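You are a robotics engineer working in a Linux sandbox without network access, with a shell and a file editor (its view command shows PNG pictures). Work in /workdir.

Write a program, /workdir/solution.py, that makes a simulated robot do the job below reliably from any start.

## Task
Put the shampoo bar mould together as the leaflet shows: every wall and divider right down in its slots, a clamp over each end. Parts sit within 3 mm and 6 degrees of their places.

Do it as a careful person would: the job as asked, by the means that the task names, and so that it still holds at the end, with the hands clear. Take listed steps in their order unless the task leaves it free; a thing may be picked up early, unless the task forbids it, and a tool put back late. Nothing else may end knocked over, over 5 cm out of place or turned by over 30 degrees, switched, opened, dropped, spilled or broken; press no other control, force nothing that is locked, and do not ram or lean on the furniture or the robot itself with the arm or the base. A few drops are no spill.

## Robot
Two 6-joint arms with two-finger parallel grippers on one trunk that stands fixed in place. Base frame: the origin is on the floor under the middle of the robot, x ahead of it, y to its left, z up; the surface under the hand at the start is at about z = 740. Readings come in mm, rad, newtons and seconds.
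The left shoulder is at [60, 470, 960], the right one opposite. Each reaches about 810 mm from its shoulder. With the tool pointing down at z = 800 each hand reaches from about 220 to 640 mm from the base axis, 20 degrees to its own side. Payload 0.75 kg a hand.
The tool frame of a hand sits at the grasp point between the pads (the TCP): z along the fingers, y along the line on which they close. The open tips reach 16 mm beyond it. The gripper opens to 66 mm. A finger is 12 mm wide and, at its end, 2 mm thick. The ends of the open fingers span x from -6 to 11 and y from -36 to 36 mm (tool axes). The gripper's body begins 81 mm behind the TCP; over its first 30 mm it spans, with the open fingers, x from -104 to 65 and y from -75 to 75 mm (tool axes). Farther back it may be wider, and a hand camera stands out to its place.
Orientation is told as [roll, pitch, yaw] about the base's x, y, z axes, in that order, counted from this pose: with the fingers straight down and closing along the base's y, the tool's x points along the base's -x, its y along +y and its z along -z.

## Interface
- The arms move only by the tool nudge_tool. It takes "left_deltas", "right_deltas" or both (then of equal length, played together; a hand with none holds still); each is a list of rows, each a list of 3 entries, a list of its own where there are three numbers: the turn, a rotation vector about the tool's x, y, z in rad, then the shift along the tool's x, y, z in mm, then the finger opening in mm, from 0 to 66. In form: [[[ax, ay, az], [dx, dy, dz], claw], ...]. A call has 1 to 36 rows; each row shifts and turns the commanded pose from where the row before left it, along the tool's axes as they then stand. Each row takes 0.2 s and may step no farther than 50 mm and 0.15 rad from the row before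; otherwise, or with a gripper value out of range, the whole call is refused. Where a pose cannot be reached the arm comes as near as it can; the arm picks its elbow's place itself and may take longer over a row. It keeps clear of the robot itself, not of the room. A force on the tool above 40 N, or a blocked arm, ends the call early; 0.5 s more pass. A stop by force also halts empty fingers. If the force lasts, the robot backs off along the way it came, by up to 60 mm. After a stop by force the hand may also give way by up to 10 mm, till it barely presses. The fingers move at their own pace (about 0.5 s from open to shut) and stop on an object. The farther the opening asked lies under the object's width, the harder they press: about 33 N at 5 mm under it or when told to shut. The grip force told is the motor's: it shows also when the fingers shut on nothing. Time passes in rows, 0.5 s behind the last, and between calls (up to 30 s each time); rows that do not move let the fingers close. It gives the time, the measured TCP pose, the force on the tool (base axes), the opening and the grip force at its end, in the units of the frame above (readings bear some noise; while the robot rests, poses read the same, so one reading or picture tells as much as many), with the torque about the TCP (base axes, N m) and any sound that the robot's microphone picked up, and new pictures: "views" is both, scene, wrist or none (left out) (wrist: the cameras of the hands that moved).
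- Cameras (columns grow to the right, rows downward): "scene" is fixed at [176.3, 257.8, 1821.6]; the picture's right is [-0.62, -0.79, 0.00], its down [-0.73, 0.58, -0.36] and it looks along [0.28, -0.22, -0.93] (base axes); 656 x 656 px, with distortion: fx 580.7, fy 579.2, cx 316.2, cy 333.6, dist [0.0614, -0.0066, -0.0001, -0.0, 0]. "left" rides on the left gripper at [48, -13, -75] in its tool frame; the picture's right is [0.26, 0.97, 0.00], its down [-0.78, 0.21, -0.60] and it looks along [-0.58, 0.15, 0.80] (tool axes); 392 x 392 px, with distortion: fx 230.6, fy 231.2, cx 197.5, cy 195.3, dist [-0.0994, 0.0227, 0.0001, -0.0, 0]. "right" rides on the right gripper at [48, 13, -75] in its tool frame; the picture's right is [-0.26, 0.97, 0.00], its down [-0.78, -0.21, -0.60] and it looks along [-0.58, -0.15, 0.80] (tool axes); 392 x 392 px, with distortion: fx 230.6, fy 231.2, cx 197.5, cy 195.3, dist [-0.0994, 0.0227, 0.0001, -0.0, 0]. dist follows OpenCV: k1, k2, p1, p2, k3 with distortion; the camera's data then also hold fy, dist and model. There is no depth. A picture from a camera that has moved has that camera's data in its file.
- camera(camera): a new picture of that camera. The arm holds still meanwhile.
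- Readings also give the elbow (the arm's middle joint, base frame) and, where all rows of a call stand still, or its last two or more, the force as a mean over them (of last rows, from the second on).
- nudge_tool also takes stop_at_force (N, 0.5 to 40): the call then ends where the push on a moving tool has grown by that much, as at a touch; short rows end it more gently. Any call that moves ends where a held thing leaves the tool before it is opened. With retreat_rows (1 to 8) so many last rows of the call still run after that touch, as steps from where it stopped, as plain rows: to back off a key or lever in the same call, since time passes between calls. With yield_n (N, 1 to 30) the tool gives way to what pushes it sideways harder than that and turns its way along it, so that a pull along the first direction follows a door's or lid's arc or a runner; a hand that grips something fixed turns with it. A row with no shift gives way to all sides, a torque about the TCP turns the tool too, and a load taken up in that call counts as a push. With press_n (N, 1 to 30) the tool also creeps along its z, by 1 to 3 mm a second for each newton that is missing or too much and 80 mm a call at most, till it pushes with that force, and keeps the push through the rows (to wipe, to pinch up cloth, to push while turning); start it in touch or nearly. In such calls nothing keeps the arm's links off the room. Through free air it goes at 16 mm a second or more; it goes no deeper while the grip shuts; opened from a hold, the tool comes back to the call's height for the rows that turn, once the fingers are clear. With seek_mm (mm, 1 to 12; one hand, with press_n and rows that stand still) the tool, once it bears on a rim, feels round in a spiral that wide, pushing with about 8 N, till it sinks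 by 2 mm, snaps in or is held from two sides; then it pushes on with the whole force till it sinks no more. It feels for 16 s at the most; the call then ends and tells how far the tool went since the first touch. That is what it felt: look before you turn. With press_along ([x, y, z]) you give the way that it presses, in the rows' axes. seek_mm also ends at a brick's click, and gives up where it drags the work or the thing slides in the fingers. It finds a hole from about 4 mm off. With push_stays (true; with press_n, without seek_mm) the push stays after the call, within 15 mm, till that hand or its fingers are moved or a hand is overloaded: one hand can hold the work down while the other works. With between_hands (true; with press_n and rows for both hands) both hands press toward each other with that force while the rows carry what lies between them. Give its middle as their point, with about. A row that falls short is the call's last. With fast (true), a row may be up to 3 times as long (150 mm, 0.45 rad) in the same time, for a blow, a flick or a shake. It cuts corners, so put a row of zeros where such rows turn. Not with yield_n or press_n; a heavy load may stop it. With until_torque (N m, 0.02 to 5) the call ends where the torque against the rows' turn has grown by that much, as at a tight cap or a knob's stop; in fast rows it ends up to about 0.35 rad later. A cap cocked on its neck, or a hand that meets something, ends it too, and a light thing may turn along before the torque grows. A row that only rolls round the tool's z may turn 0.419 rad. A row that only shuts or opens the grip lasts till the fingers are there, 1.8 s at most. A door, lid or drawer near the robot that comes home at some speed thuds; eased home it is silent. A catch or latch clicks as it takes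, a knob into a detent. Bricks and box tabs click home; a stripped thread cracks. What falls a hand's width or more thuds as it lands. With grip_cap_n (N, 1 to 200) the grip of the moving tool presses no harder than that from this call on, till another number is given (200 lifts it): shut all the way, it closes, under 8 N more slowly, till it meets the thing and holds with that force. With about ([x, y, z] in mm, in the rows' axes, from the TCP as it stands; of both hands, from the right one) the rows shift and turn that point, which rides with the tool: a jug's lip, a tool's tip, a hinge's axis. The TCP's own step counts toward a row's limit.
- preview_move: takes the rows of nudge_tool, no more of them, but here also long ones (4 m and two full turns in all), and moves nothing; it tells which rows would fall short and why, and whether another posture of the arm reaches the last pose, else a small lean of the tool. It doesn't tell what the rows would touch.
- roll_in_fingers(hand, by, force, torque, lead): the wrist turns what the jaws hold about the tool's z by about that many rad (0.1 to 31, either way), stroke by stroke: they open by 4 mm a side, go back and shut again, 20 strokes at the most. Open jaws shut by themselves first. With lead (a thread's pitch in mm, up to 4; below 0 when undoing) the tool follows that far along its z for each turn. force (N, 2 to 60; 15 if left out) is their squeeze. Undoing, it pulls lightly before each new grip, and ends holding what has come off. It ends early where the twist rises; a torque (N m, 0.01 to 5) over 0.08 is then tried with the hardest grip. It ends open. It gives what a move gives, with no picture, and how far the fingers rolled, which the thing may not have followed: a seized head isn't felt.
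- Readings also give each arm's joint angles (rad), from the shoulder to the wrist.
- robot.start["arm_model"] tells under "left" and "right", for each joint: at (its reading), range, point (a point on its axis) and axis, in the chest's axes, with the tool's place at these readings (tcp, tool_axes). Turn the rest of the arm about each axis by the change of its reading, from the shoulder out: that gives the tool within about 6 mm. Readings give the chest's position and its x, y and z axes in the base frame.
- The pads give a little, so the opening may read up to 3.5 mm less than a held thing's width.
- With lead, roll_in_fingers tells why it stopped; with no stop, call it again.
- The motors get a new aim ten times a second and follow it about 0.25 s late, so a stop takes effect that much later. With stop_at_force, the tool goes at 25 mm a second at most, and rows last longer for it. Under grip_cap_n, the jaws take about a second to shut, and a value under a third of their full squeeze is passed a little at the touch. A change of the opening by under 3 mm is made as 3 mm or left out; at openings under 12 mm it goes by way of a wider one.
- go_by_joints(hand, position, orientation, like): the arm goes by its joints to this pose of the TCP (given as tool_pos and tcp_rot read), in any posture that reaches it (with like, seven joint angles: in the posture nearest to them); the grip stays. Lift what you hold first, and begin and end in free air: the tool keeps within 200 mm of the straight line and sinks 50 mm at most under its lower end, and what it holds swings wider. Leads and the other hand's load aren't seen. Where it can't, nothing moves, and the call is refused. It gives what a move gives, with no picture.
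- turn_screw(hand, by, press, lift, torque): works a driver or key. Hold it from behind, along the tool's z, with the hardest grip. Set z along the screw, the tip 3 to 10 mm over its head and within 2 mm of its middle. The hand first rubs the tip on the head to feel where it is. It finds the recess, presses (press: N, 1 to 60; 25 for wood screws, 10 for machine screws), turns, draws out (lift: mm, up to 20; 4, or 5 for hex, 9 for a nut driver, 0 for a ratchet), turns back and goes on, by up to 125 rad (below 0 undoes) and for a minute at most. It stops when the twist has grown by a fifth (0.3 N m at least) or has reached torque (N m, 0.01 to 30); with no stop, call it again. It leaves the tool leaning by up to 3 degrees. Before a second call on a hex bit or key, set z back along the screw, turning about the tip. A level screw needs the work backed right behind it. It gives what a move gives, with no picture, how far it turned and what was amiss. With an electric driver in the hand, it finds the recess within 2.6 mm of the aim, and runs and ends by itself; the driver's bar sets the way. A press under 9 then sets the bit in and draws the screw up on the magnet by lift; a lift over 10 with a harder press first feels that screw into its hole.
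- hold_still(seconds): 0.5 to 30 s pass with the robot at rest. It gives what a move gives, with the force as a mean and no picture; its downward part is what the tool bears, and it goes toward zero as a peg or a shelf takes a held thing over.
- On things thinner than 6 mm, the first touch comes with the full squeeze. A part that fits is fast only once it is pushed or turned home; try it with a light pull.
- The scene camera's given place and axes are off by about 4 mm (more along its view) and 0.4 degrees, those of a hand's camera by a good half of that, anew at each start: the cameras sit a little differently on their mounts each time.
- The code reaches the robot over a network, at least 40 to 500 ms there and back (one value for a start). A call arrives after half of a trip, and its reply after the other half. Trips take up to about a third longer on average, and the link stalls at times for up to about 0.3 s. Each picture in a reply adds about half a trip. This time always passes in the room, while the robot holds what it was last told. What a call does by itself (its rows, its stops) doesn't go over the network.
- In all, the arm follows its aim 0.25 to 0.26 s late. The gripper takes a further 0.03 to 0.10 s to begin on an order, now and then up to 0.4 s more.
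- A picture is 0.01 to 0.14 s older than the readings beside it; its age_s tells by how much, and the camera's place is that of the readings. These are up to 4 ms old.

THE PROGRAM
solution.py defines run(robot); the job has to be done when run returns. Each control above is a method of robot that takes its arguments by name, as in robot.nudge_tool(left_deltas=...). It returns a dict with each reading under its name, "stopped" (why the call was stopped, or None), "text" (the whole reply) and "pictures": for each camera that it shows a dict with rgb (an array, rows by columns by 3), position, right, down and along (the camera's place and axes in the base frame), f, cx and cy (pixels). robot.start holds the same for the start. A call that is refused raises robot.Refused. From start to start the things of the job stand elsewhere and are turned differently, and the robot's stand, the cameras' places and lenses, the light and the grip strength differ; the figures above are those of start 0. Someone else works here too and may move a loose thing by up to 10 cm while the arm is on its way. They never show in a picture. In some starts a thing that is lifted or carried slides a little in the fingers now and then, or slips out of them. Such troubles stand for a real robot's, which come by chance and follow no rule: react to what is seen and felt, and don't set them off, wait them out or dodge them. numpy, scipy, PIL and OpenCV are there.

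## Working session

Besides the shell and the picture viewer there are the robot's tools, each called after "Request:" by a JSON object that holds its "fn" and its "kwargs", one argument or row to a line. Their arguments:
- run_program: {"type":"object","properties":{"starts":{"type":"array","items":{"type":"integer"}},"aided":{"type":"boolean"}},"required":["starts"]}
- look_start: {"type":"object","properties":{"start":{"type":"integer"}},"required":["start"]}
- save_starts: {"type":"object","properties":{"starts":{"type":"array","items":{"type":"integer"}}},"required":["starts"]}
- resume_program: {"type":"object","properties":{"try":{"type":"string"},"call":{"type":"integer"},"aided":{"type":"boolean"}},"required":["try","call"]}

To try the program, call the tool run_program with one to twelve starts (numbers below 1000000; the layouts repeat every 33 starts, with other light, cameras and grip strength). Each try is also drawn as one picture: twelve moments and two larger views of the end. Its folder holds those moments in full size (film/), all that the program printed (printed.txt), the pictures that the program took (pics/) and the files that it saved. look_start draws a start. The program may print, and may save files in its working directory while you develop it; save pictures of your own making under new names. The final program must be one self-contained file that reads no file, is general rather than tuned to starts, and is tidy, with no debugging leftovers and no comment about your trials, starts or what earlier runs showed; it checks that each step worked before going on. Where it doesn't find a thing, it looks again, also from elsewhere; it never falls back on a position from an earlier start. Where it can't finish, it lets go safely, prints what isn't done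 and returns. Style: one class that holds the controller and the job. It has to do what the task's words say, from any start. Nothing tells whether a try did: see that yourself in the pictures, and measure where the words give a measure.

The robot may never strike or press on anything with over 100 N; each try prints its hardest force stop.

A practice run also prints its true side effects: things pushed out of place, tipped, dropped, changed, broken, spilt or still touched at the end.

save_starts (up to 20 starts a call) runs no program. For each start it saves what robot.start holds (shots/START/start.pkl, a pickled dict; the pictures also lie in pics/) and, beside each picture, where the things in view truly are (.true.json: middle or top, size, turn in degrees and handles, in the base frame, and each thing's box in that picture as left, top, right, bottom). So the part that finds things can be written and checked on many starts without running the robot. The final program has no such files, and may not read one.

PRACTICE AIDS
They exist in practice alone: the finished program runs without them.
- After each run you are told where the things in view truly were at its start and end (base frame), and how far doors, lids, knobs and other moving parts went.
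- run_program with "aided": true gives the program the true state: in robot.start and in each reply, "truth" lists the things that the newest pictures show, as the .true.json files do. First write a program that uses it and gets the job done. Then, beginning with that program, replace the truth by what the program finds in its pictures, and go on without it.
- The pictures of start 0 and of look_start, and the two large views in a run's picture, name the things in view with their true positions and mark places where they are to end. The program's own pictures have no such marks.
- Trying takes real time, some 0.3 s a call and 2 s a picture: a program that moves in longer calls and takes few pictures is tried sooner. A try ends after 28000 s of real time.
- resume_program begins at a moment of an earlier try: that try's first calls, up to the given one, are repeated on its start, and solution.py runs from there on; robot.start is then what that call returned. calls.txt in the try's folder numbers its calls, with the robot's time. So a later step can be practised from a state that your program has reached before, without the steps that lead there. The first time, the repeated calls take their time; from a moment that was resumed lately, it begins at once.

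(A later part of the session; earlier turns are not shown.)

```bash
cd /workdir && cat src/g_job.py
```

```text
    # ------------------------------------------------------------ making room

    def room_round(self, thing, T):
        """The free space on the bench round a thing, if it stood at T."""
        others = [b for b in self.things() if b.parent is None and b is not thing]
        outline = np.vstack([apply(inv(T) @ world(b), b.shape.points[::5]) for b in others] + [np.full(3, 1e3)])
        beyond = np.abs(outline[:, :2]) - thing.shape.boxes[:, 1, :2].max(0)
        return (np.linalg.norm(np.maximum(beyond, 0), axis=1) + np.minimum(beyond.max(1), 0)).min()

    def hand_room(self, T, thing):
        """The free space round a hand's body at T, whose fingers are at a thing."""
        balls, radii = apply(T, HAND_BALLS[2:, :3]), HAND_BALLS[2:, 3]
        points = np.vstack([apply(world(b), b.shape.points[::7]) for b in self.things() if b is not thing])
        outward = np.max([SIDE[hand] * (balls[:, 1] - world(board)[1, 3]) for hand, board in self.boards.items()], 0)
        ground = np.where((balls[:, 0] + radii > CLUTTER_X) & (outward + radii > CLUTTER_Y), CLUTTER_Z, TABLE_Z)
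        room = np.minimum(np.linalg.norm(balls[:, None] - points, axis=2).min(1), balls[:, 2] - ground) - radii
        return room.min()

    def fingers_blocked(self, T, thing):
        """Whether something stands in the way of the fingers at T, which are open round a thing."""
        points = np.vstack([apply(world(b), b.shape.points[::3]) for b in self.things() if b is not thing])
        points = points[points[:, 2] > apply(T, (0, 0, FINGER_TIP))[2] + 4]
        return inside(gripper(34).boxes + [[-4], [4]], apply(inv(T), points)).any()

    def arm_cost(self, hand, T):
        """How awkward it is for an arm to have its tool at T."""
        return strain(self.joints(hand, T)) + 0.2 * max(0, 15 - deck_room(T))

    def work_cost(self, hand, T, thing):
        """How awkward it is for a hand to be at T with its fingers at a thing."""
        return self.arm_cost(hand, T) + 0.3 * max(0, 12 - self.hand_room(T, thing))

    def free_place(self, hand, thing, cost):
        """The pose on the open table near a hand that has room round it for a thing and the least further cost."""
        places = [flat(x, y * SIDE[hand], TABLE_Z, yaw) for x in range(290, 400, 25) for y in range(170, 440, 35)
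                  for yaw in np.arange(0, 2 * np.pi, np.pi / 8)]
        places = sorted(((self.room_round(thing, T), T) for T in places), key=lambda p: -p[0])[:len(places) // 2]
        return min(places, key=lambda p: cost(p[1]) + 0.08 * max(0, 40 - p[0]) + 0.003 * abs(p[1][1, 3]))[1]

    def pull(self, hand, thing, grip, width, route):
        """Grips the base or a board, or a part that stands on it, and slides it along a route."""
        arm = self.arms[hand]
        arm.claw = 66.0
        self.travel(hand, self.within_reach(hand, shifted(world(thing) @ grip, (0, 0, 120))))
        self.confirm(hand, thing)
        self.glide(hand, shifted(world(thing) @ grip, (0, 0, 55)), step=15)
        self.confirm(hand, thing)
        rim = width == RIM_WIDTH
        arm.claw = width + (16 if rim else 24)
        for aside in (0, 3, -3):
            self.settle(hand, shifted(world(thing) @ grip @ frame((0, aside, 0)), (0, 0, 14)), within=0.9)
            self.slide(hand, (0, 0, -14 - 5 * rim))
            if (self.pose(hand) - world(thing) @ grip)[2, 3] < 4.5:
                break
        self.set_claw(hand, 0.0)
        require(self.grips_well(hand, width), f'the {thing.name} is not in the fingers')
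        grip, lead = inv(world(thing)) @ self.pose(hand), np.array([0, 0, -3.0 * (thing is self.base), 0, 0, 0])
        # The arm and the grip give, so the hand leads by as much as the thing is seen to trail.
        for k, T in enumerate(route + route[-1:] * 2):
            if k >= len(route) and pose_distance(T, world(thing)) < 22:
                break
            goal, held = T @ grip, inv(self.pose(hand)) @ world(thing)
            self.glide(hand, frame(goal[:3, 3] + lead[:3], rot(lead[3:]) @ goal[:3, :3]), step=6, free=False)
            require(self.grips_well(hand, width, 12), f'the {thing.name} has slipped out of the fingers')
            thing.local, thing.doubt = on_table(self.pose(hand) @ held), 5.0
            self.confirm(hand, thing)
            miss = np.r_[(goal - world(thing) @ grip)[:2, 3], 0, 0, 0, wrap(yaw_of(T) - yaw_of(world(thing)))]
            lead = np.clip(lead + 0.7 * miss, *np.outer((-1, 1), (35, 35, 3, 0, 0, 0.35 if rim else 0.1)))
        self.glide(hand, blend(self.pose(hand), world(thing) @ grip, 0.7), free=False)
        self.set_claw(hand, width + (7 if rim else 14))
        self.lift(hand, 50)
        arm.claw, thing.doubt = 66.0, 5.0
        self.lift(hand, 70, step=20)
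        self.confirm(hand, thing)

    def draw_board_near(self, hand, limit):
        """Pulls a board toward the robot, if a part on it would have to tilt beyond the limit to be reached."""
        board, start = self.boards[hand], world(self.boards[hand])
        parts, toward = self.group(board)[1:], (shoulder(hand) - start[:3, 3]) * [1, 1, 0]
        for way in range(0, 160, 10):
            board.local = goal = shifted(start, way * toward / np.linalg.norm(toward))
            most = EASY_TILT if way else limit
            if all(any(self.tilt_to_take(hand, p, grip) <= most for grip, _ in self.grips(p.kind)[::-1]) for p in parts):
                break
        board.local = start
        if way:
            grips = [(p.home @ flat(0, 0, 0, flip) @ hold((offset * (p.kind.length / 2 - 12), 0, 20 - p.kind.height / 2), lean), p)
                     for p in parts for flip in (0, np.pi) for offset in (-1, 0, 1) for lean in (0, 0.2, 0.4)]
            grip, part = min(grips, key=lambda g: 0.02 * abs(apply(g[0], (0, 0, FINGER_TIP))[0]) + 0.01 * g[0][1, 3]
                             + max(strain(self.joints(hand, T @ g[0])) for T in (start, goal)))
            self.pull(hand, board, grip, part.kind.thick, [blend(start, goal, k / 3) for k in (1, 2, 3)])
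            board.drawn += (world(board) - start)[:3, 3]
            for clamp in self.parts:
                clamp.found = clamp.found and not (clamp.parent is None and clamp.hand == hand)
            self.survey()

    def put_board_back(self, hand):
        """Slides a board that has been drawn near back to its place, by its block."""
        board = self.boards[hand]
        if np.linalg.norm(board.drawn) > 30:
            self.survey()
            start = world(board)
            goal = shifted(start, -board.drawn)
            grip = min((flat(0, BLOCK_AT, 0, flip) @ hold((0, 0, 18), lean) for flip in (0, np.pi) for lean in (0, 0.2)),
                       key=lambda g: max(strain(self.joints(hand, T @ g)) for T in (start, goal)))
            self.pull(hand, board, grip, BLOCK_WIDTH, [blend(start, goal, k / 3) for k in (1, 2, 3)])
            board.drawn += (world(board) - start)[:3, 3]

    def base_routes(self):
        """Ways of the base to where both arms work well, each with a cost for its length and for lack of room."""
        start = world(self.base)
        goals = [flat(x, y, TABLE_Z, WORK_YAW + yaw) for x in (345, 365, 385) for y in range(-40, 90, 15) for yaw in (-0.05, 0.05)]
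        costs = [0.15 * T[0, 3] + 0.15 * abs(T[1, 3]) - min(self.room_round(self.base, T), 35) for T in goals]
        for k, early, aside, part in itertools.product(np.argsort(costs)[:14], (0, 0.3, 0.6), (-30, 0, 30), (0, 0.3, 0.6, 1)):
            x, y = (start[:2, 3] * (1 - early) + goals[k][:2, 3] * early) + (0, aside)
            middle = flat(x, y, TABLE_Z, yaw_of(start) + part * wrap(yaw_of(goals[k]) - yaw_of(start)))
            route = [blend(A, B, n / 4) for A, B in ((start, middle), (middle, goals[k])) for n in range(1, 5)]
            room = min(15, *[self.room_round(self.base, T) for T in route])
            yield costs[k] - room + 0.05 * (pose_distance(start, middle) + pose_distance(middle, goals[k])), route

    def base_grips(self):
        """The grips that a free hand can take on a side wall in the base, or else on a rim, each with a cost."""
        walls = [(p.local[1, 3], 52, SIDE_WALL.thick) for p in self.group(self.base)[1:] if p.kind is SIDE_WALL]
        for hand, (y, z, width), flip, x, lean in itertools.product(
                HANDS, walls or [(s * RIM_AT, 17, RIM_WIDTH) for s in (-1, 1)], (0, np.pi), (-80, -40, 0, 40, 80), (0.15, 0.3, 0.45, 0.6)):
            grip = flat(x, y, 0, flip) @ hold((0, 0, z), lean)
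            cost = self.work_cost(hand, world(self.base) @ grip, self.base)
            if cost < 4 and self.arms[hand].held is None:
                yield NS(cost=cost + abs(lean - 0.2) + 0.3 * (hand == 'right'), hand=hand, grip=grip, width=width)

    def draw_base_near(self):
        """Slides the base toward where both arms work well, by a grip that makes it turn as it should of itself."""
        base, start = self.base, world(self.base)
        off = max(abs(start[0, 3] - 360) - 45, abs(start[1, 3] - 20) - 80, 200 * abs(wrap(yaw_of(start) - WORK_YAW)) - 40)
        # A wall that is pulled at may come out of its groove, so a base that holds parts is moved only if it is far off.
        if off < (20 if len(self.group(base)) > 1 else 0):
            return
        grips, pairs, options = list(self.base_grips()), [], []
        require(grips, 'the base is out of reach')
        for cost, route in self.base_routes():
            twisting = drag_lever([start] + route, np.array([g.grip[:2, 3] for g in grips]))
            pairs += [(cost + 0.3 * max(0, lever - 25) + 8 * g.cost, g, route) for g, lever in zip(grips, twisting)]
        for cost, g, route in sorted(pairs, key=lambda p: p[0])[:300]:
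            strains = list(itertools.takewhile(lambda c: c < 4, (self.work_cost(g.hand, T @ g.grip, base) for T in route)))
            options.append((cost + 8 * max(strains, default=np.inf) - 10 * len(strains), g, route[:len(strains)]))
        _, g, route = min(options, key=lambda o: o[0])
        self.park(OTHER[g.hand])
        self.pull(g.hand, base, g.grip, g.width, route)
        self.check_mould(g.hand)
        self.park(g.hand)

    # ------------------------------------------------------------ taking a part

    @staticmethod
    def grips(kind):
        """The tool's poses on a part, each with a cost."""
        return [(flat(0, 0, 0, flip) @ hold((-offset, 0, kind.height / 2 - kind.grip), lean),
                 1.2 * abs(lean - 0.3) + 0.008 * abs(offset - 10) + 0.5 * (lean < 0))
                for flip in (0, np.pi) for lean in np.radians(range(-24, 37, 6)) for offset in kind.offsets]

    def tilted(self, hand, part, tilt):
        """A part's pose when it is tilted on its lower edge toward the arm's shoulder."""
        T = upright(part)
        return T @ turned(part.kind.foot, (tilt * np.sign(T[:3, 1] @ (T[:3, 3] - shoulder(hand))), 0, 0))

    def tilt_to_take(self, hand, part, grip):
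        """How far a part has to tilt in its holder for the arm to reach this grip on it."""
        for tilt in np.linspace(0, MOST_TILT, 16):
            q = self.joints(hand, self.tilted(hand, part, tilt) @ grip)
            if abs(q[5]) > 2.8:
                break
            if joint_room(q) > 0:
                return tilt
        return np.inf

    def seat_cost(self, hand, kind, grip):
        """How awkward it is to bring a part home with the tool at this pose on the base."""
        cost = max(self.arm_cost(hand, shifted(world(self.base) @ grip, (0, 0, z))) for z in (0, kind.depth + 15))
        pads = np.mgrid[-9:15:2, -1:2:2, -14:18:5].reshape(3, -1).T * [1, kind.thick / 2 + 2.5, 1]
        return cost + 100 * (cost > 50 or any(inside(p.shape.boxes, apply(inv(p.home) @ grip, pads)).any()
                                              for p in self.parts if self.fitted(p)))

    def plan(self, hand, part, seats):
        """The easiest way to take a part from where it stands to one of these poses on the base."""
        kind, options = part.kind, []
        for grip, cost in self.grips(kind):
            strains = [self.seat_cost(hand, kind, seat @ grip) for seat in seats]
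            tilt = self.tilt_to_take(hand, part, grip) if min(strains) < 50 else np.inf
            if tilt < np.inf:
                options.append(NS(cost=cost + min(strains) + 14 * tilt + 200 * max(0, tilt - 0.12), grip=grip, tilt=tilt,
                                  seat=seats[np.argmin(strains)], near_end=np.sign(grip[0, 0]), width=kind.thick,
                                  rest=frame(-kind.foot)))
        return min(options, key=lambda o: o.cost, default=NS(cost=np.inf))

    def hover(self, hand, goal):
        """Goes to where the camera sees the whole of what is to be gripped at the goal."""
        self.arms[hand].claw = 66.0
        self.travel(hand, self.within_reach(hand, shifted(goal, (0, 0, 65) + 35 * goal[:3, 0] * [1, 1, 0])))

    def grasp(self, hand, part, plan, supposed, opening):
        """Closes the fingers on a part as planned, which brings it into the supposed pose, and lifts it."""
        arm, goal = self.arms[hand], supposed @ plan.grip
        arm.plan, arm.claw, gap = plan, min(66.0, opening), 0 if stands(part) else 16
        self.glide(hand, goal @ frame((0, 0, -32)), step=12)
        self.settle(hand, goal @ frame((0, 0, -gap)), goal[:3, 2], within=1.2, tries=3)
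        if gap:
            self.creep(hand, gap * goal[:3, 2])
            self.lift(hand, -5, step=3)
        self.set_claw(hand, 0.0)
        self.check_grip(hand, part, plan.width)
        missed = untwist(inv(goal) @ self.pose(hand)) * [1, 0, 1, 0, 1, 0]
        self.lift(hand, 32 + part.kind.depth * (part.parent is self.base), step=6)
        self.check_grip(hand, part, plan.width)
        part.parent, part.local, arm.held = arm.tool, inv(goal @ twist(missed)) @ supposed, part
        part.home, part.seat = None, plan.seat

    def grips_well(self, hand, width, spare=2.5):
        return max(1.2, width - 4.5) < self.reading[hand + '_width'] < width + spare

    def check_grip(self, hand, part, width):
        if not self.grips_well(hand, width):
            if part.kind is CLAMP:
                mislay(part)
            raise RuntimeError(f'the {part.name} is not in the fingers')

    def pick(self, hand, part, seats):
        """Takes a part, while the other hand goes to watch the place for it."""
        kind, plan = part.kind, None
        for _ in range(4):
            last, plan = plan, self.plan(hand, part, seats)
            require(plan.cost < np.inf, f'the {part.name} is out of reach')
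            taken = self.tilted(hand, part, plan.tilt)
            if last and pose_distance(taken @ plan.grip, self.pose(hand)) < 150:
                break
            self.hover(hand, taken @ plan.grip)
            self.post_watcher(OTHER[hand], part, plan)
            self.confirm(hand, part)
        lean = abs(untwist(inv(taken) @ world(part))[3])
        opening = kind.thick + (14 if part.parent is self.base else 22 + 2 * kind.height * lean)
        self.grasp(hand, part, plan, taken, opening)

    def post_watcher(self, hand, part, plan):
        seat = world(self.base) @ plan.seat
        watch = self.watch_pose(hand, apply(seat, part.kind.foot + (0, 0, part.kind.depth)),
                                [shifted(seat @ plan.grip, (0, 0, z)) for z in (0, 45, 90)])
        if pose_distance(watch, self.pose(hand)) > 25:
            self.arms[hand].claw = 66.0 * (self.arms[hand].held is None)
            self.travel(hand, watch)
            self.confirm(hand, self.base)

    def stand_up(self, hand, clamp):
        """Takes a fallen clamp by its knob with a leaning hand, and stands it on the table.

        If the hand cannot get at it so, it first lays the clamp where it can.
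        """
        def easiest(T, plans):
            costs = [self.work_cost(hand, T @ plan.grip, clamp) + 6 * self.fingers_blocked(T @ plan.grip, clamp) for plan in plans]
            return min(costs), plans[np.argmin(costs)]

        self.inspect(hand, clamp)
        for most in (2, 4, 6):
            T = world(clamp)
            cost, plan = easiest(T, knob_grips(T, LEANING))
            if cost < most:
                plan.rest = frame(-CLAMP.foot)
                self.carry(hand, clamp, plan)
                break
            cost, plan = easiest(T, leg_grips() if T[2, 2] < -0.5 else knob_grips(T, UPRIGHT))
            require(cost < 12, 'the clamp is out of reach')
            plan.rest = frame((0, 0, 7), (-np.sign(plan.grip[1, 2]) * np.pi / 2, 0, 0))
            self.carry(hand, clamp, plan, lambda T: min(10, easiest(T, knob_grips(T, LEANING))[0]))
        require(stands(clamp), 'the clamp does not stand')

    def inspect(self, hand, clamp):
        """Looks at a loose clamp from above. One that is on its side most likely lies quite flat."""
        T, self.arms[hand].claw = clamp.local, 66.0
        self.travel(hand, self.view_pose(hand, T[:3, 3], 190))
        if lies(clamp):
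            clamp.local = flat(*T[:3, 3], yaw_of(T)) @ frame(r=(np.sign(T[2, 1]) * np.pi / 2, 0, 0))
            if self.look([hand], clamp) > 0.76:
                return
        clamp.local, clamp.doubt = T, 5.0
        self.confirm(hand, clamp)

    def carry(self, hand, part, plan, further=lambda T: 0):
        """Takes a part that lies on the bench to a free place."""
        self.travel(hand, self.within_reach(hand, shifted(world(part) @ plan.grip @ frame((0, 0, -45)), (0, 0, 25))))
        self.confirm(hand, part)
        self.grasp(hand, part, plan, world(part), plan.width + 24)
        self.put_down(hand, further)
        self.inspect(hand, part)

    def put_down(self, hand, further=lambda T: 0):
        """Lowers the held part onto a free place of the table until it bears, and lets it go."""
        arm = self.arms[hand]
        part, rest = arm.held, arm.plan.rest
        goal = self.free_place(hand, part, lambda T: self.work_cost(hand, T @ rest @ inv(part.local), part) + further(T @ rest)) @ rest
        self.travel(hand, shifted(goal @ inv(part.local), (0, 0, 16)))
        self.creep(hand, np.array([0, 0, -26]))
        self.set_claw(hand, arm.plan.width + 24)
        attach(part, None)
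        part.local, part.found, part.doubt, arm.held = shifted(goal, (part.local - goal)[:3, 3] * [1, 1, 0]), True, 5.0, None
        self.glide(hand, shifted(self.pose(hand) @ frame((0, 0, -20)), (0, 0, 25)), free=False)

    # ------------------------------------------------------------ putting a part in

    def watch(self, hand, part, doubt):
        """Looks with both hands at the base and at a held part, which may have slid a long way in the fingers."""
        require(self.grips_well(hand, part.kind.thick), f'the {part.name} has slipped out of the fingers')
        for part.doubt in (doubt, 6.0):
            if self.look([OTHER[hand], hand], part, self.base):
                return
        self.confirm(OTHER[hand], self.base)
        raise RuntimeError(f'the {part.name} is not seen in the fingers')

    def aim(self, part, seat):
        """The seat in the room, shifted and turned as the walls that take the part's ends stand."""
        mouths, moves = apply(seat, part.kind.corners + (0, 0, part.kind.depth - 3)), np.zeros((2, 3))
        for wall in self.group(self.base)[1:]:
            if wall.home is not None and wall.kind.thick > 5:
                near = inside(wall.shape.boxes + [[-7], [7]], apply(inv(wall.home), mouths))
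                moves[near] = (apply(wall.local @ inv(wall.home), mouths) - mouths)[near] @ seat[:3, :3]
        return world(self.base) @ seat @ flat(*moves.mean(0)[:2], 0, (moves[1, 1] - moves[0, 1]) / part.kind.length)

    def misses(self, part, seat):
        """How far a part's two lower corners are from their places, along it, across it and up."""
        return apply(inv(world(self.base) @ seat) @ world(part), part.kind.corners) - part.kind.corners

    def entry(self, part, plan, rise, dither=(0, 0)):
        """The tool's pose with the part's first corner rise mm above the slots, on the slanted way into them."""
        kind, end = part.kind, plan.near_end
        lead = kind.leads[0] - rise * (kind.leads[1] - kind.leads[0]) / STAGGER
        tilt = turned(kind.foot + (end * kind.length / 2, 0, 0), (0, end * STAGGER / kind.length, 0))
        return self.aim(part, plan.seat) @ frame((end * lead + dither[0], dither[1], kind.depth + rise)) @ tilt @ inv(part.local)

    def corners_in(self, hand, part, plan):
        """Looks how many of a held part's lower corners are in their slots."""
        self.watch(hand, part, 1.0)
        misses = self.misses(part, plan.seat)
        return (misses[:, 2] < part.kind.depth - 2.5).sum() * (np.abs(misses[:, :2]).max() < 5)

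    def enter(self, hand, part, plan, dither):
        """Leads a held part's lower corners into their slots one after the other, and tells whether both are in."""
        kind, end = part.kind, plan.near_end
        self.settle(hand, self.entry(part, plan, 10, dither), within=1.2, tries=2)
        self.watch(hand, part, 0.4)
        way = (self.entry(part, plan, -STAGGER) - self.entry(part, plan, 4))[:3, 3]
        self.settle(hand, self.entry(part, plan, 4, dither), way / 10, apply(part.local, kind.corners))
        self.slide(hand, 1.1 * way)
        self.lift(hand, -5, step=3)
        count = self.corners_in(hand, part, plan)
        for lead, sweep in SWEEPS:
            if count == 1:
                level = self.aim(part, plan.seat) @ frame((end * lead * kind.leads[1], 0, kind.depth - 6))
                goals = [level @ turned(kind.corners[int(end > 0)], (0, 0, aside / kind.length)) @ inv(part.local) for aside in sweep]
                self.glide(hand, *goals, step=1.5, free=False)
                self.glide(hand, goals[-1], step=1.5, free=False)
                count = self.corners_in(hand, part, plan)
        return count == 2

    def lower(self, hand, part, plan):
        """Lets a held part down its slots, moving it about where it catches, and tells whether it is still in them."""
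        wiggles, wiggle, height = iter(WIGGLES), (0, 0), self.misses(part, plan.seat)[:, 2].mean()
        # Fingers that reach down past a clamp's bar come to rest on the mould; the clamp drops the rest of the way.
        floor = max(0, 5 - apply(inv(part.local), (0, 0, FINGER_TIP))[2]) * (part.kind is CLAMP)
        while wiggle:
            before, goal = height, max(height - 13, floor - 3)
            self.glide(hand, self.aim(part, plan.seat) @ frame((*wiggle, goal)) @ inv(part.local), step=4, free=False)
            height = min(before, self.misses(part, plan.seat)[:, 2].mean())
            if height < floor + 1.5:
                return True
            wiggle = next(wiggles, None) if before - height < 0.4 * (before - goal) else (0, 0)
        return self.corners_in(hand, part, plan) == 2

    def centre(self, hand, clamp, plan):
        """Sets a clamp, which no slot guides, down anew until it is seen to lie right over the end wall."""
        for _ in range(3):
            self.watch(hand, clamp, 1.0)
            _, across, heights = self.misses(clamp, plan.seat).T
            if abs(across.mean()) < 1.0 and np.abs(across).max() < 2.2:
                break
            self.lift(hand, 5, step=3)
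            over = self.aim(clamp, plan.seat) @ frame((0, 0, 4 + max(0, heights.mean())))
            self.settle(hand, over @ inv(clamp.local), points=apply(clamp.local, CLAMP.corners))
            self.slide(hand, (0, 0, -7))

    def sits_well(self, part, seat):
        misses = self.misses(part, seat)
        (_, across, height), turn = misses.mean(0), np.linalg.norm(untwist(inv(seat) @ part.local)[3:])
        return (np.abs(misses) < (7, 2.7, 2.7)).all() and height < 2 and turn < 0.09 and (part.kind is not CLAMP or abs(across) < 2.1)

    def insert(self, hand, part):
        """Puts the held part into its place, lets go, and checks that it sits right down."""
        arm = self.arms[hand]
        plan = arm.plan
        self.post_watcher(OTHER[hand], part, plan)
        over = self.entry(part, plan, 10)
        self.travel(hand, shifted(over, (0, 0, max(15, TRAVEL_Z - 20 - over[2, 3]))))
        self.watch(hand, part, 2.0)
        for dither in DITHERS:
            if self.enter(hand, part, plan, dither) and self.lower(hand, part, plan):
                break
            self.lift(hand, max(26, part.kind.depth + 14 - self.misses(part, plan.seat)[:, 2].min()))
        else:
            raise RuntimeError(f'the {part.name} does not go into its slots')
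        if part.kind is CLAMP:
            self.centre(hand, part, plan)
        self.set_claw(hand, part.kind.thick + 14)
        attach(part, self.base)
        arm.held = None
        self.lift(hand, 35)
        self.check_seat(hand, part, plan.seat)
        self.check_mould(hand)

    def check_seat(self, hand, part, seat):
        """Looks whether a part that has been let go sits right down. It may have dropped into its place on its own."""
        sights = []
        for T in (part.local, seat):
            part.local, part.doubt = T, 3.0
            sights.append((self.look([OTHER[hand], hand], part, self.base), part.local))
            if sights[-1][0] > 0.7 and self.sits_well(part, seat):
                break
        clarity, part.local = max(sights, key=lambda s: s[0])
        if not clarity:
            mislay(part)
        require(clarity and self.sits_well(part, seat), f'the {part.name} does not sit right down')
        play = np.array([1, 2.7, 0, 0.09, 0, 0.09])
        part.local, part.home = seat @ twist(np.clip(untwist(inv(seat) @ part.local), -play, play)), seat

    def check_mould(self, hand):
        """Checks anew those fitted parts that the last pictures should have shown well and did not."""
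        for part in [p for p in self.parts if self.fitted(p) and p.seen > 100 and p.hits < 0.35 * p.seen]:
            seat, part.home = part.home, None
            self.check_seat(hand, part, seat)

    # ------------------------------------------------------------ the job

    def fitted(self, part):
        return part.parent is self.base and part.home is not None

    def open_steps(self):
        return [step for step in STEPS if not any(p.home is seat for p in self.parts for seat in step[2])]

    def choose(self, hand, kind, seats):
        """The part to fit next: one that is under way, else the one that leaves the easiest work."""
        waiting = [p for p in self.parts if p.kind is kind and p.hand == hand and not self.fitted(p)]
        begun = [p for p in waiting if p.parent is self.base or p is self.arms[hand].held]
        if begun or len(waiting) == 1:
            return (begun or waiting)[0]
        last = [s for _, k, s in STEPS if k is kind][-1]
        costs = [self.plan(hand, p, seats).cost + (self.plan(hand, waiting[p is waiting[0]], last).cost if len(waiting) == 2 else 0)
                 for p in waiting]
        return waiting[np.argmin(costs)]

    def make_room(self):
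        self.survey()
        for hand in HANDS:
            self.draw_board_near(hand, FAIR_TILT)

    def fit_next_part(self):
        self.survey()
        hand, kind, seats = self.open_steps()[0]
        arm = self.arms[hand]
        if arm.held is not None and arm.plan.seat is None:
            self.put_down(hand)
        if arm.held is None:
            self.draw_board_near(hand, MOST_TILT)
        for _ in range(3):
            self.draw_base_near()
        part = self.choose(hand, kind, seats)
        if arm.held is None and kind is CLAMP and not stands(part):
            self.stand_up(hand, part)
        if arm.held is None:
            self.pick(hand, part, seats)
        self.insert(hand, part)

    def draw_back(self, hand):
        """Frees a hand after a setback and raises it, with its part if it still has one."""
        arm = self.arms[hand]
        if arm.held is not None and not self.grips_well(hand, arm.plan.width):
            mislay(arm.held)
            arm.held = None
        if arm.held is None and arm.claw == 0:
            self.set_claw(hand, self.reading[hand + '_width'] + 10)
        self.lift(hand, max(0, TRAVEL_Z - self.pose(hand)[2, 3]))
        if not arm.command_known and self.pose(hand)[2, 3] > TRAVEL_Z - 30:
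            self.go_by_joints(hand, self.joints(hand, self.within_reach(hand, self.pose(hand), 0.1)))

    def persist(self, step, *arguments):
        """Tries a step until it has worked, and gives the last setback if it never does."""
        for _ in range(TRIES):
            try:
                return step(*arguments)
            except (RuntimeError, self.robot.Refused) as setback:
                complaint = str(setback)
                for hand in HANDS:
                    self.draw_back(hand)
                self.base.found = False
        return complaint

    def clear_away(self, hand):
        """Puts down what a hand still holds, and leaves the hand clear of the bench."""
        if self.arms[hand].held is not None:
            self.put_down(hand)
        self.park(hand)

    def build(self):
        self.persist(self.make_room)
        for _ in range(2 * len(STEPS)):
            complaint = self.persist(self.fit_next_part)
            if complaint or not self.open_steps():
                break
        if self.open_steps():
            print(f'Not done, as {complaint or "parts keep coming loose"}:', ', '.join(kind.name for _, kind, _ in self.open_steps()))
        for step, hand in itertools.product((self.clear_away, self.put_board_back, self.park), HANDS):
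            self.persist(step, hand)


def run(robot):
    MouldBuilder(robot).build()
```

```bash
cd /workdir && cat src/c_parts.py && cat kk.py
```

```text
# ---------------------------------------------------------------- the things

TABLE_Z = 740.0
# Other things may stand on the bench beyond this x, this far outward from a board's middle, and up to this z.
CLUTTER_X, CLUTTER_Y, CLUTTER_Z = 400.0, 165.0, 830.0
TABLE, BROWN, TAN, WHITE, BOARD, STEEL, BLACK, ROBOT = range(8)
# Each material's lightness, red against blue, and green against both, as logarithms.
COLOURS = np.array([[0, .03, .04], [-.6, .75, -.04], [-.05, .75, .1], [.15, .03, 0], [-.9, -.08, 0], [0, 0, 0],
                    [-1.5, 0, 0], [-1.5, 0, 0]])
OPPONENT = np.array([[.33, .34, .33], [1, 0, -1], [-.5, 1, -.5]])


def inside(boxes, points):
    return ((points[..., None, :] > boxes[:, 0]) & (points[..., None, :] < boxes[:, 1])).all(-1).any(-1)


def shape(boxes, materials, step=1.5):
    """A union of boxes (x0, x1, y0, y1, z0, z1), with points along its outer edges."""
    boxes, materials = np.array(boxes, float).reshape(-1, 3, 2).transpose(0, 2, 1), np.broadcast_to(materials, len(boxes))
    points, along, lines, eye = [np.zeros((0, 3))], [np.zeros((0, 3))], [], np.eye(3)
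    for (lo, hi), a in itertools.product(boxes[materials != ROBOT], range(3)):
        b, c = (a + 1) % 3, (a + 2) % 3
        count = max(1, round((hi[a] - lo[a]) / step))
        for u, v in itertools.product((lo[b], hi[b]), (lo[c], hi[c])):
            X = np.outer(lo[a] + (np.arange(count) + .5) / count * (hi[a] - lo[a]) + 1e-3, eye[a]) + u * eye[b] + v * eye[c]
            filled = sum(inside(boxes, X + .1 * (s * eye[b] + t * eye[c])).astype(int) for s in (-1, 1) for t in (-1, 1))
            points.append(X[filled % 2 == 1])
            along.append(np.tile(eye[a], (len(points[-1]), 1)))
            lines += [(a, u, v)] * len(points[-1])
    return NS(boxes=boxes, materials=materials, points=np.vstack(points), along=np.vstack(along),
              line=np.unique(np.reshape(lines, (-1, 3)), axis=0, return_inverse=True)[1].ravel(), step=step)


def lands(length, slots, y, z):
    """The boxes between slots (middle, width) across a plate, which are wider at their upper mouth."""
    boxes = []
    for flare, heights in ((0, (z[0], z[1] - 2.5)), (1.8, (z[1] - 2.5, z[1]))):
        xs = [-length / 2] + [middle + s * (width + flare) / 2 for middle, width in slots for s in (-1, 1)] + [length / 2]
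        boxes += [(a, b, *y, *heights) for a, b in zip(xs[::2], xs[1::2])]
    return boxes


def part_kind(name, size, boxes, materials, depth, leads, offsets, grip=24):
    """A kind of part: how deep it goes in, how far each end leads as it enters, and where it may be gripped."""
    foot = np.array([0, 0, -size[2] / 2])
    return NS(name=name, length=size[0], thick=size[1], height=size[2], shape=shape(boxes, materials), depth=depth,
              leads=leads, offsets=offsets, grip=grip, foot=foot, corners=foot + np.outer((-.5, .5), (size[0], 0, 0)))


DIVIDERS_AT, ENDS_AT, SIDES_AT = (-60, -20, 20, 60), 105, 56
THIN_SLOTS = [(x, 4.7) for x in DIVIDERS_AT]
# A part's x runs along it and its z is up; the slots of a wall face its +y.
SIDE_WALL = part_kind('side wall', (240, 12, 62), [(-120, 120, -6, 1, -31, 31)]
                      + lands(240, [(-ENDS_AT, 10.7)] + THIN_SLOTS + [(ENDS_AT, 10.7)], (1, 6), (-31, 31)),
                      TAN, depth=12, leads=(-2.0, 1.2), offsets=(0, 40, -40))
END_WALL = part_kind('end wall', (108, 10, 50), [(-54, 54, -5, 0, -25, 25)] + lands(108, [(0, 4.7)], (0, 5), (-25, 25)),
                     TAN, depth=50, leads=(-1.2, 1.2), offsets=(0, 14, 26, -14, -26))
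LONG_DIVIDER = part_kind('long divider', (209, 4, 50), [(-104.5, 104.5, -2, 2, -25, -1)] + lands(209, THIN_SLOTS, (-2, 2), (-1, 25)),
                         WHITE, depth=50, leads=(-1.8, 1.5), offsets=(0, 40, -40))
SHORT_DIVIDER = part_kind('short divider', (109, 4, 62),
                          [(-54.5, 54.5, -2, 2, -5.5, 31), (-54.5, -2.35, -2, 2, -31, -5.5), (2.35, 54.5, -2, 2, -31, -5.5)],
                          WHITE, depth=50, leads=(-1.5, 1.5), offsets=(16, 26, -16, -26))
CLAMP = part_kind('clamp', (134, 14, 46),
                  [(-66.2, 66.2, -7, 7, 3.9, 6.7), (-66.2, -63.2, -7, 7, -22.8, 3.9), (63.2, 66.2, -7, 7, -22.8, 3.9)]
                  + [(-x, x, -y, y, 6.7, 23) for x, y in ((6.9, 1.4), (5.8, 3.9), (3.9, 5.8), (1.4, 6.9))],
                  [STEEL] * 3 + [BLACK] * 4, depth=27, leads=(1.5, -1.2), offsets=(0,), grip=14.5)
KNOB = np.array([0, 0, 15.5])
# The ways (roll, pitch) in which a clamp may rest: on its feet, on its side or on its back, level or with one end on something.
CLAMP_RESTS = [(0, 0), (np.pi / 2, 0), (0, 0.25), (np.pi, 0), (np.pi, 0.3), (0, 0.55)] + [(np.pi / 2, s) for s in (0.3, -0.3, 0.6, -0.6)]
# The camera's side and the hand's lean for grips on the knob of a lying clamp: those that can stand it up, and others.
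LEANING, UPRIGHT = ((1, 0.87), (-1, 0.65)), tuple(itertools.product((1, -1), (0, 0.3, -0.25)))

BASE = shape([(-135, 135, -78, 78, 0, 12), (-135, 135, -48.8, 48.8, 12, 24)]
             + [(-135, 135, y, y + 14.8, 12, 24) for y in (-78, 63.2)]
             + [(x, x + 14, y, y + 14.4, 12, 24) for x in (-135, 121) for y in (-63.2, 48.8)], BROWN)
# How far from its middle the base's friction acts.
BASE_RADIUS = 110
# The fingers go down a little outside a rim's middle, which brings the inner one into the middle of the groove.
RIM_AT, RIM_WIDTH, BLOCK_AT, BLOCK_WIDTH = 72.5, 15.6, -100, 22
PARTS_BOARD = shape([(-142.5, 142.5, -132.5, 132.5, 0, 9), (-48, 48, -111, -89, 9, 38)], BOARD)
# The parts in the holders of each hand's board, whose y runs away from the robot.
HOLDERS = {'left': [(SIDE_WALL, 0, -35), (SIDE_WALL, 0, 30), (LONG_DIVIDER, 0, 100)],
           'right': [(END_WALL, x, 100) for x in (-72, 72)] + [(SHORT_DIVIDER, x, y) for y in (-35, 30) for x in (-72, 72)]}
# The leaflet's steps: the hand, the kind of part, and the poses on the base of which it is to take one.
STEPS = ([('left', SIDE_WALL, [flat(0, s * SIDES_AT, 43, np.pi * (s > 0))]) for s in (1, -1)]
         + [('right', END_WALL, [flat(s * ENDS_AT, 0, 49, s * np.pi / 2)]) for s in (1, -1)]
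         + [('left', LONG_DIVIDER, [flat(0, 0, 49, yaw) for yaw in (0, np.pi)])]
         + [('right', SHORT_DIVIDER, [flat(x, 0, 55, s * np.pi / 2) for s in (1, -1)]) for x in DIVIDERS_AT[::-1]]
         + [(hand, CLAMP, [flat(-SIDE[hand] * ENDS_AT, 0, 70, s * np.pi / 2) for s in (1, -1)]) for hand in HANDS[::-1]])
# A part enters tilted, with one corner this much lower than the other, since the slots have no lead-in along it.
STAGGER = 7.0
# Shifts along and across a part for further tries at its slots, and for freeing it where it catches in them.
DITHERS = ((0, 0), (0, 0), (1, 0), (-1, 0), (0, 1), (0, -1))
WIGGLES = ((2.5, 0), (-2.5, 0), (0, 2.5), (0, -2.5), (4.5, 0), (-4.5, 0))
# While its second corner still rests on top, it is pushed further along and that corner is swept across the slot.
SWEEPS = ((1.3, (2.5, -2.5, 0)), (2.3, (-4, 4, 0)))
WORK_YAW, TRIES = -0.9, 9
# How far a part may have to tilt in its holder for an arm to reach it: with ease, as a rule, and at the most.
EASY_TILT, FAIR_TILT, MOST_TILT = 0.1, 0.165, 0.27


def gripper(opening):
    """Roughly what a hand hides."""
    fingers = [(-7, 9, *sorted((s * opening / 2, s * (opening / 2 + thick))), z - 27, z)
               for s in (-1, 1) for thick, z in ((10, 16), (25, -11), (36, -38))]
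    return shape(fingers + [(-104, 65, -45, 45, -220, -78), (-30, 30, -70, 70, -110, -65)], ROBOT)


def body(shape_, local, parent=None, **more):
    """Something with a pose on its parent; doubt tells how sure that is, and home is its pose in a holder or in its slots."""
    return NS(**{'shape': shape_, 'local': local, 'parent': parent, 'found': True, 'doubt': 0.7, 'home': None, **more})


def world(b):
    return b.local if b.parent is None else world(b.parent) @ b.local


def attach(b, parent):
    b.local, b.parent = world(b) if parent is None else inv(world(parent)) @ world(b), parent


def root(b):
    return b if b.parent is None else root(b.parent)


def rides_on(b, carrier):
    return b is not None and (b is carrier or rides_on(b.parent, carrier))


def loose(shape_, **more):
    """A body that stands free on the bench and has yet to be found."""
    return body(shape_, np.eye(4), found=False, doubt=5.0, **more)


def level_freedom(b, shift, turn, sway=0.0):
    """The twists of a body that slides about on the bench, and that may also rise and tilt by a share of that."""
    back = world(b)[:3, :3].T
    return block_diag(shift * back * [1, 1, sway], turn * back * [sway, sway, 1])


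def footed_freedom(kind, spreads):
    """The twists of a part that leans about its lower edge."""
    S = np.diag(np.array(spreads, float))
    S[1, 3] = -S[3, 3] * kind.height / 2
    return S


def drag_lever(poses, points):
    """The most torque, for each newton of friction, that it takes at each of these points to slide the base through the poses."""
    steps = np.array([untwist(inv(A) @ B)[[0, 1, 5]] * [1, 1, BASE_RADIUS] for A, B in zip(poses, poses[1:])])
    ahead, aside, round_ = (steps / (np.linalg.norm(steps, axis=1, keepdims=True) + 1)).T
    return np.abs(BASE_RADIUS * round_ - points[:, :1] * aside + points[:, 1:] * ahead).max(1)


def on_table(T):
    return flat(T[0, 3], T[1, 3], TABLE_Z, yaw_of(T))


def upright(part):
    """A part's pose without the sideways lean that its holder allows."""
    T = world(part)
    return T @ turned(part.kind.foot, (-np.arctan2(T[2, 1], T[2, 2]), 0, 0))


def stands(part):
    return world(part)[2, 2] > 0.9


def lies(part):
    return abs(world(part)[2, 1]) > 0.85


def mislay(part):
    """Takes note that a part has to be sought anew."""
    attach(part, None)
    part.found = False


def clamp_grip(turn, tips, side, lean):
    """The tool's pose on a lying clamp, closing along it and leaning toward its knob, with the camera on either side."""
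    return flat(0, 0, 0, turn) @ frame(tips, [(0, -side, 0), (0, 0, 1), (-side, 0, 0)]) @ hold((0, 0, 0), side * lean) @ frame((-3, 0, 0))


def knob_grips(T, leans):
    """Grips with level jaws on the knob of a clamp that has fallen and lies at T."""
    return [NS(grip=clamp_grip(np.arctan2(-T[2, 0], T[2, 1]), (0, 6 * np.sin(lean) - 4, 9.7 + 6 * np.cos(lean)), side, lean),
               width=CLAMP.thick, seat=None) for side, lean in leans]


def leg_grips():
    """Grips on a clamp's legs by which it can be turned from its back onto its side."""
    return [NS(grip=clamp_grip(turn, (x, 0, -9), side, -0.8), width=3, seat=None)
            for turn in (0, np.pi) for x in (-64.7, 64.7) for side in (1, -1)]


def require(condition, complaint):
    if not condition:
        raise RuntimeError(complaint)
"""replay stereo clamp searches: python kk.py run:start n ... -> v/m.png"""
import sys, pickle, cv2, numpy as np
from replay import *
def loadk(run, n):
    state, reading, pics, truth = pickle.load(open('%s/look_%03d.pkl' % (rundir(run), n), 'rb'))
    d, cams, clamp, target, masks = loads(state)
    m = Dev.__new__(Dev); m.__dict__.update(d); m.reading = reading; m.robot = Fake(pics, truth); m.shot = n - 1; m.taken = {}; m.truths = truth
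    views = []
    for k in range(len(cams)):
        v = make_view({**pics[k], 'rgb': cv2.imdecode(pics[k]['rgb'], 1)}, body(None, cams[k])); v.mask = masks[k].astype(np.float32); views.append(v)
    return m, views, clamp, target, truth
if __name__ == '__main__':
    ims = []
    for a in sys.argv[1:]:
        if ':' in a: run = a; continue
        m, views, clamp, target, truth = loadk(run, int(a.rstrip('pz')))
        f = m.clamp_candidates(views, clamp, target)
        if f: clamp.local = f[0][1]
        for v in views: ims.append(crop(v, [clamp], clamp, a, edges='p' not in a, margin=14 * ('z' in a)))
    cv2.imwrite('v/m.png', grid(ims, min(4, len(ims))))
```

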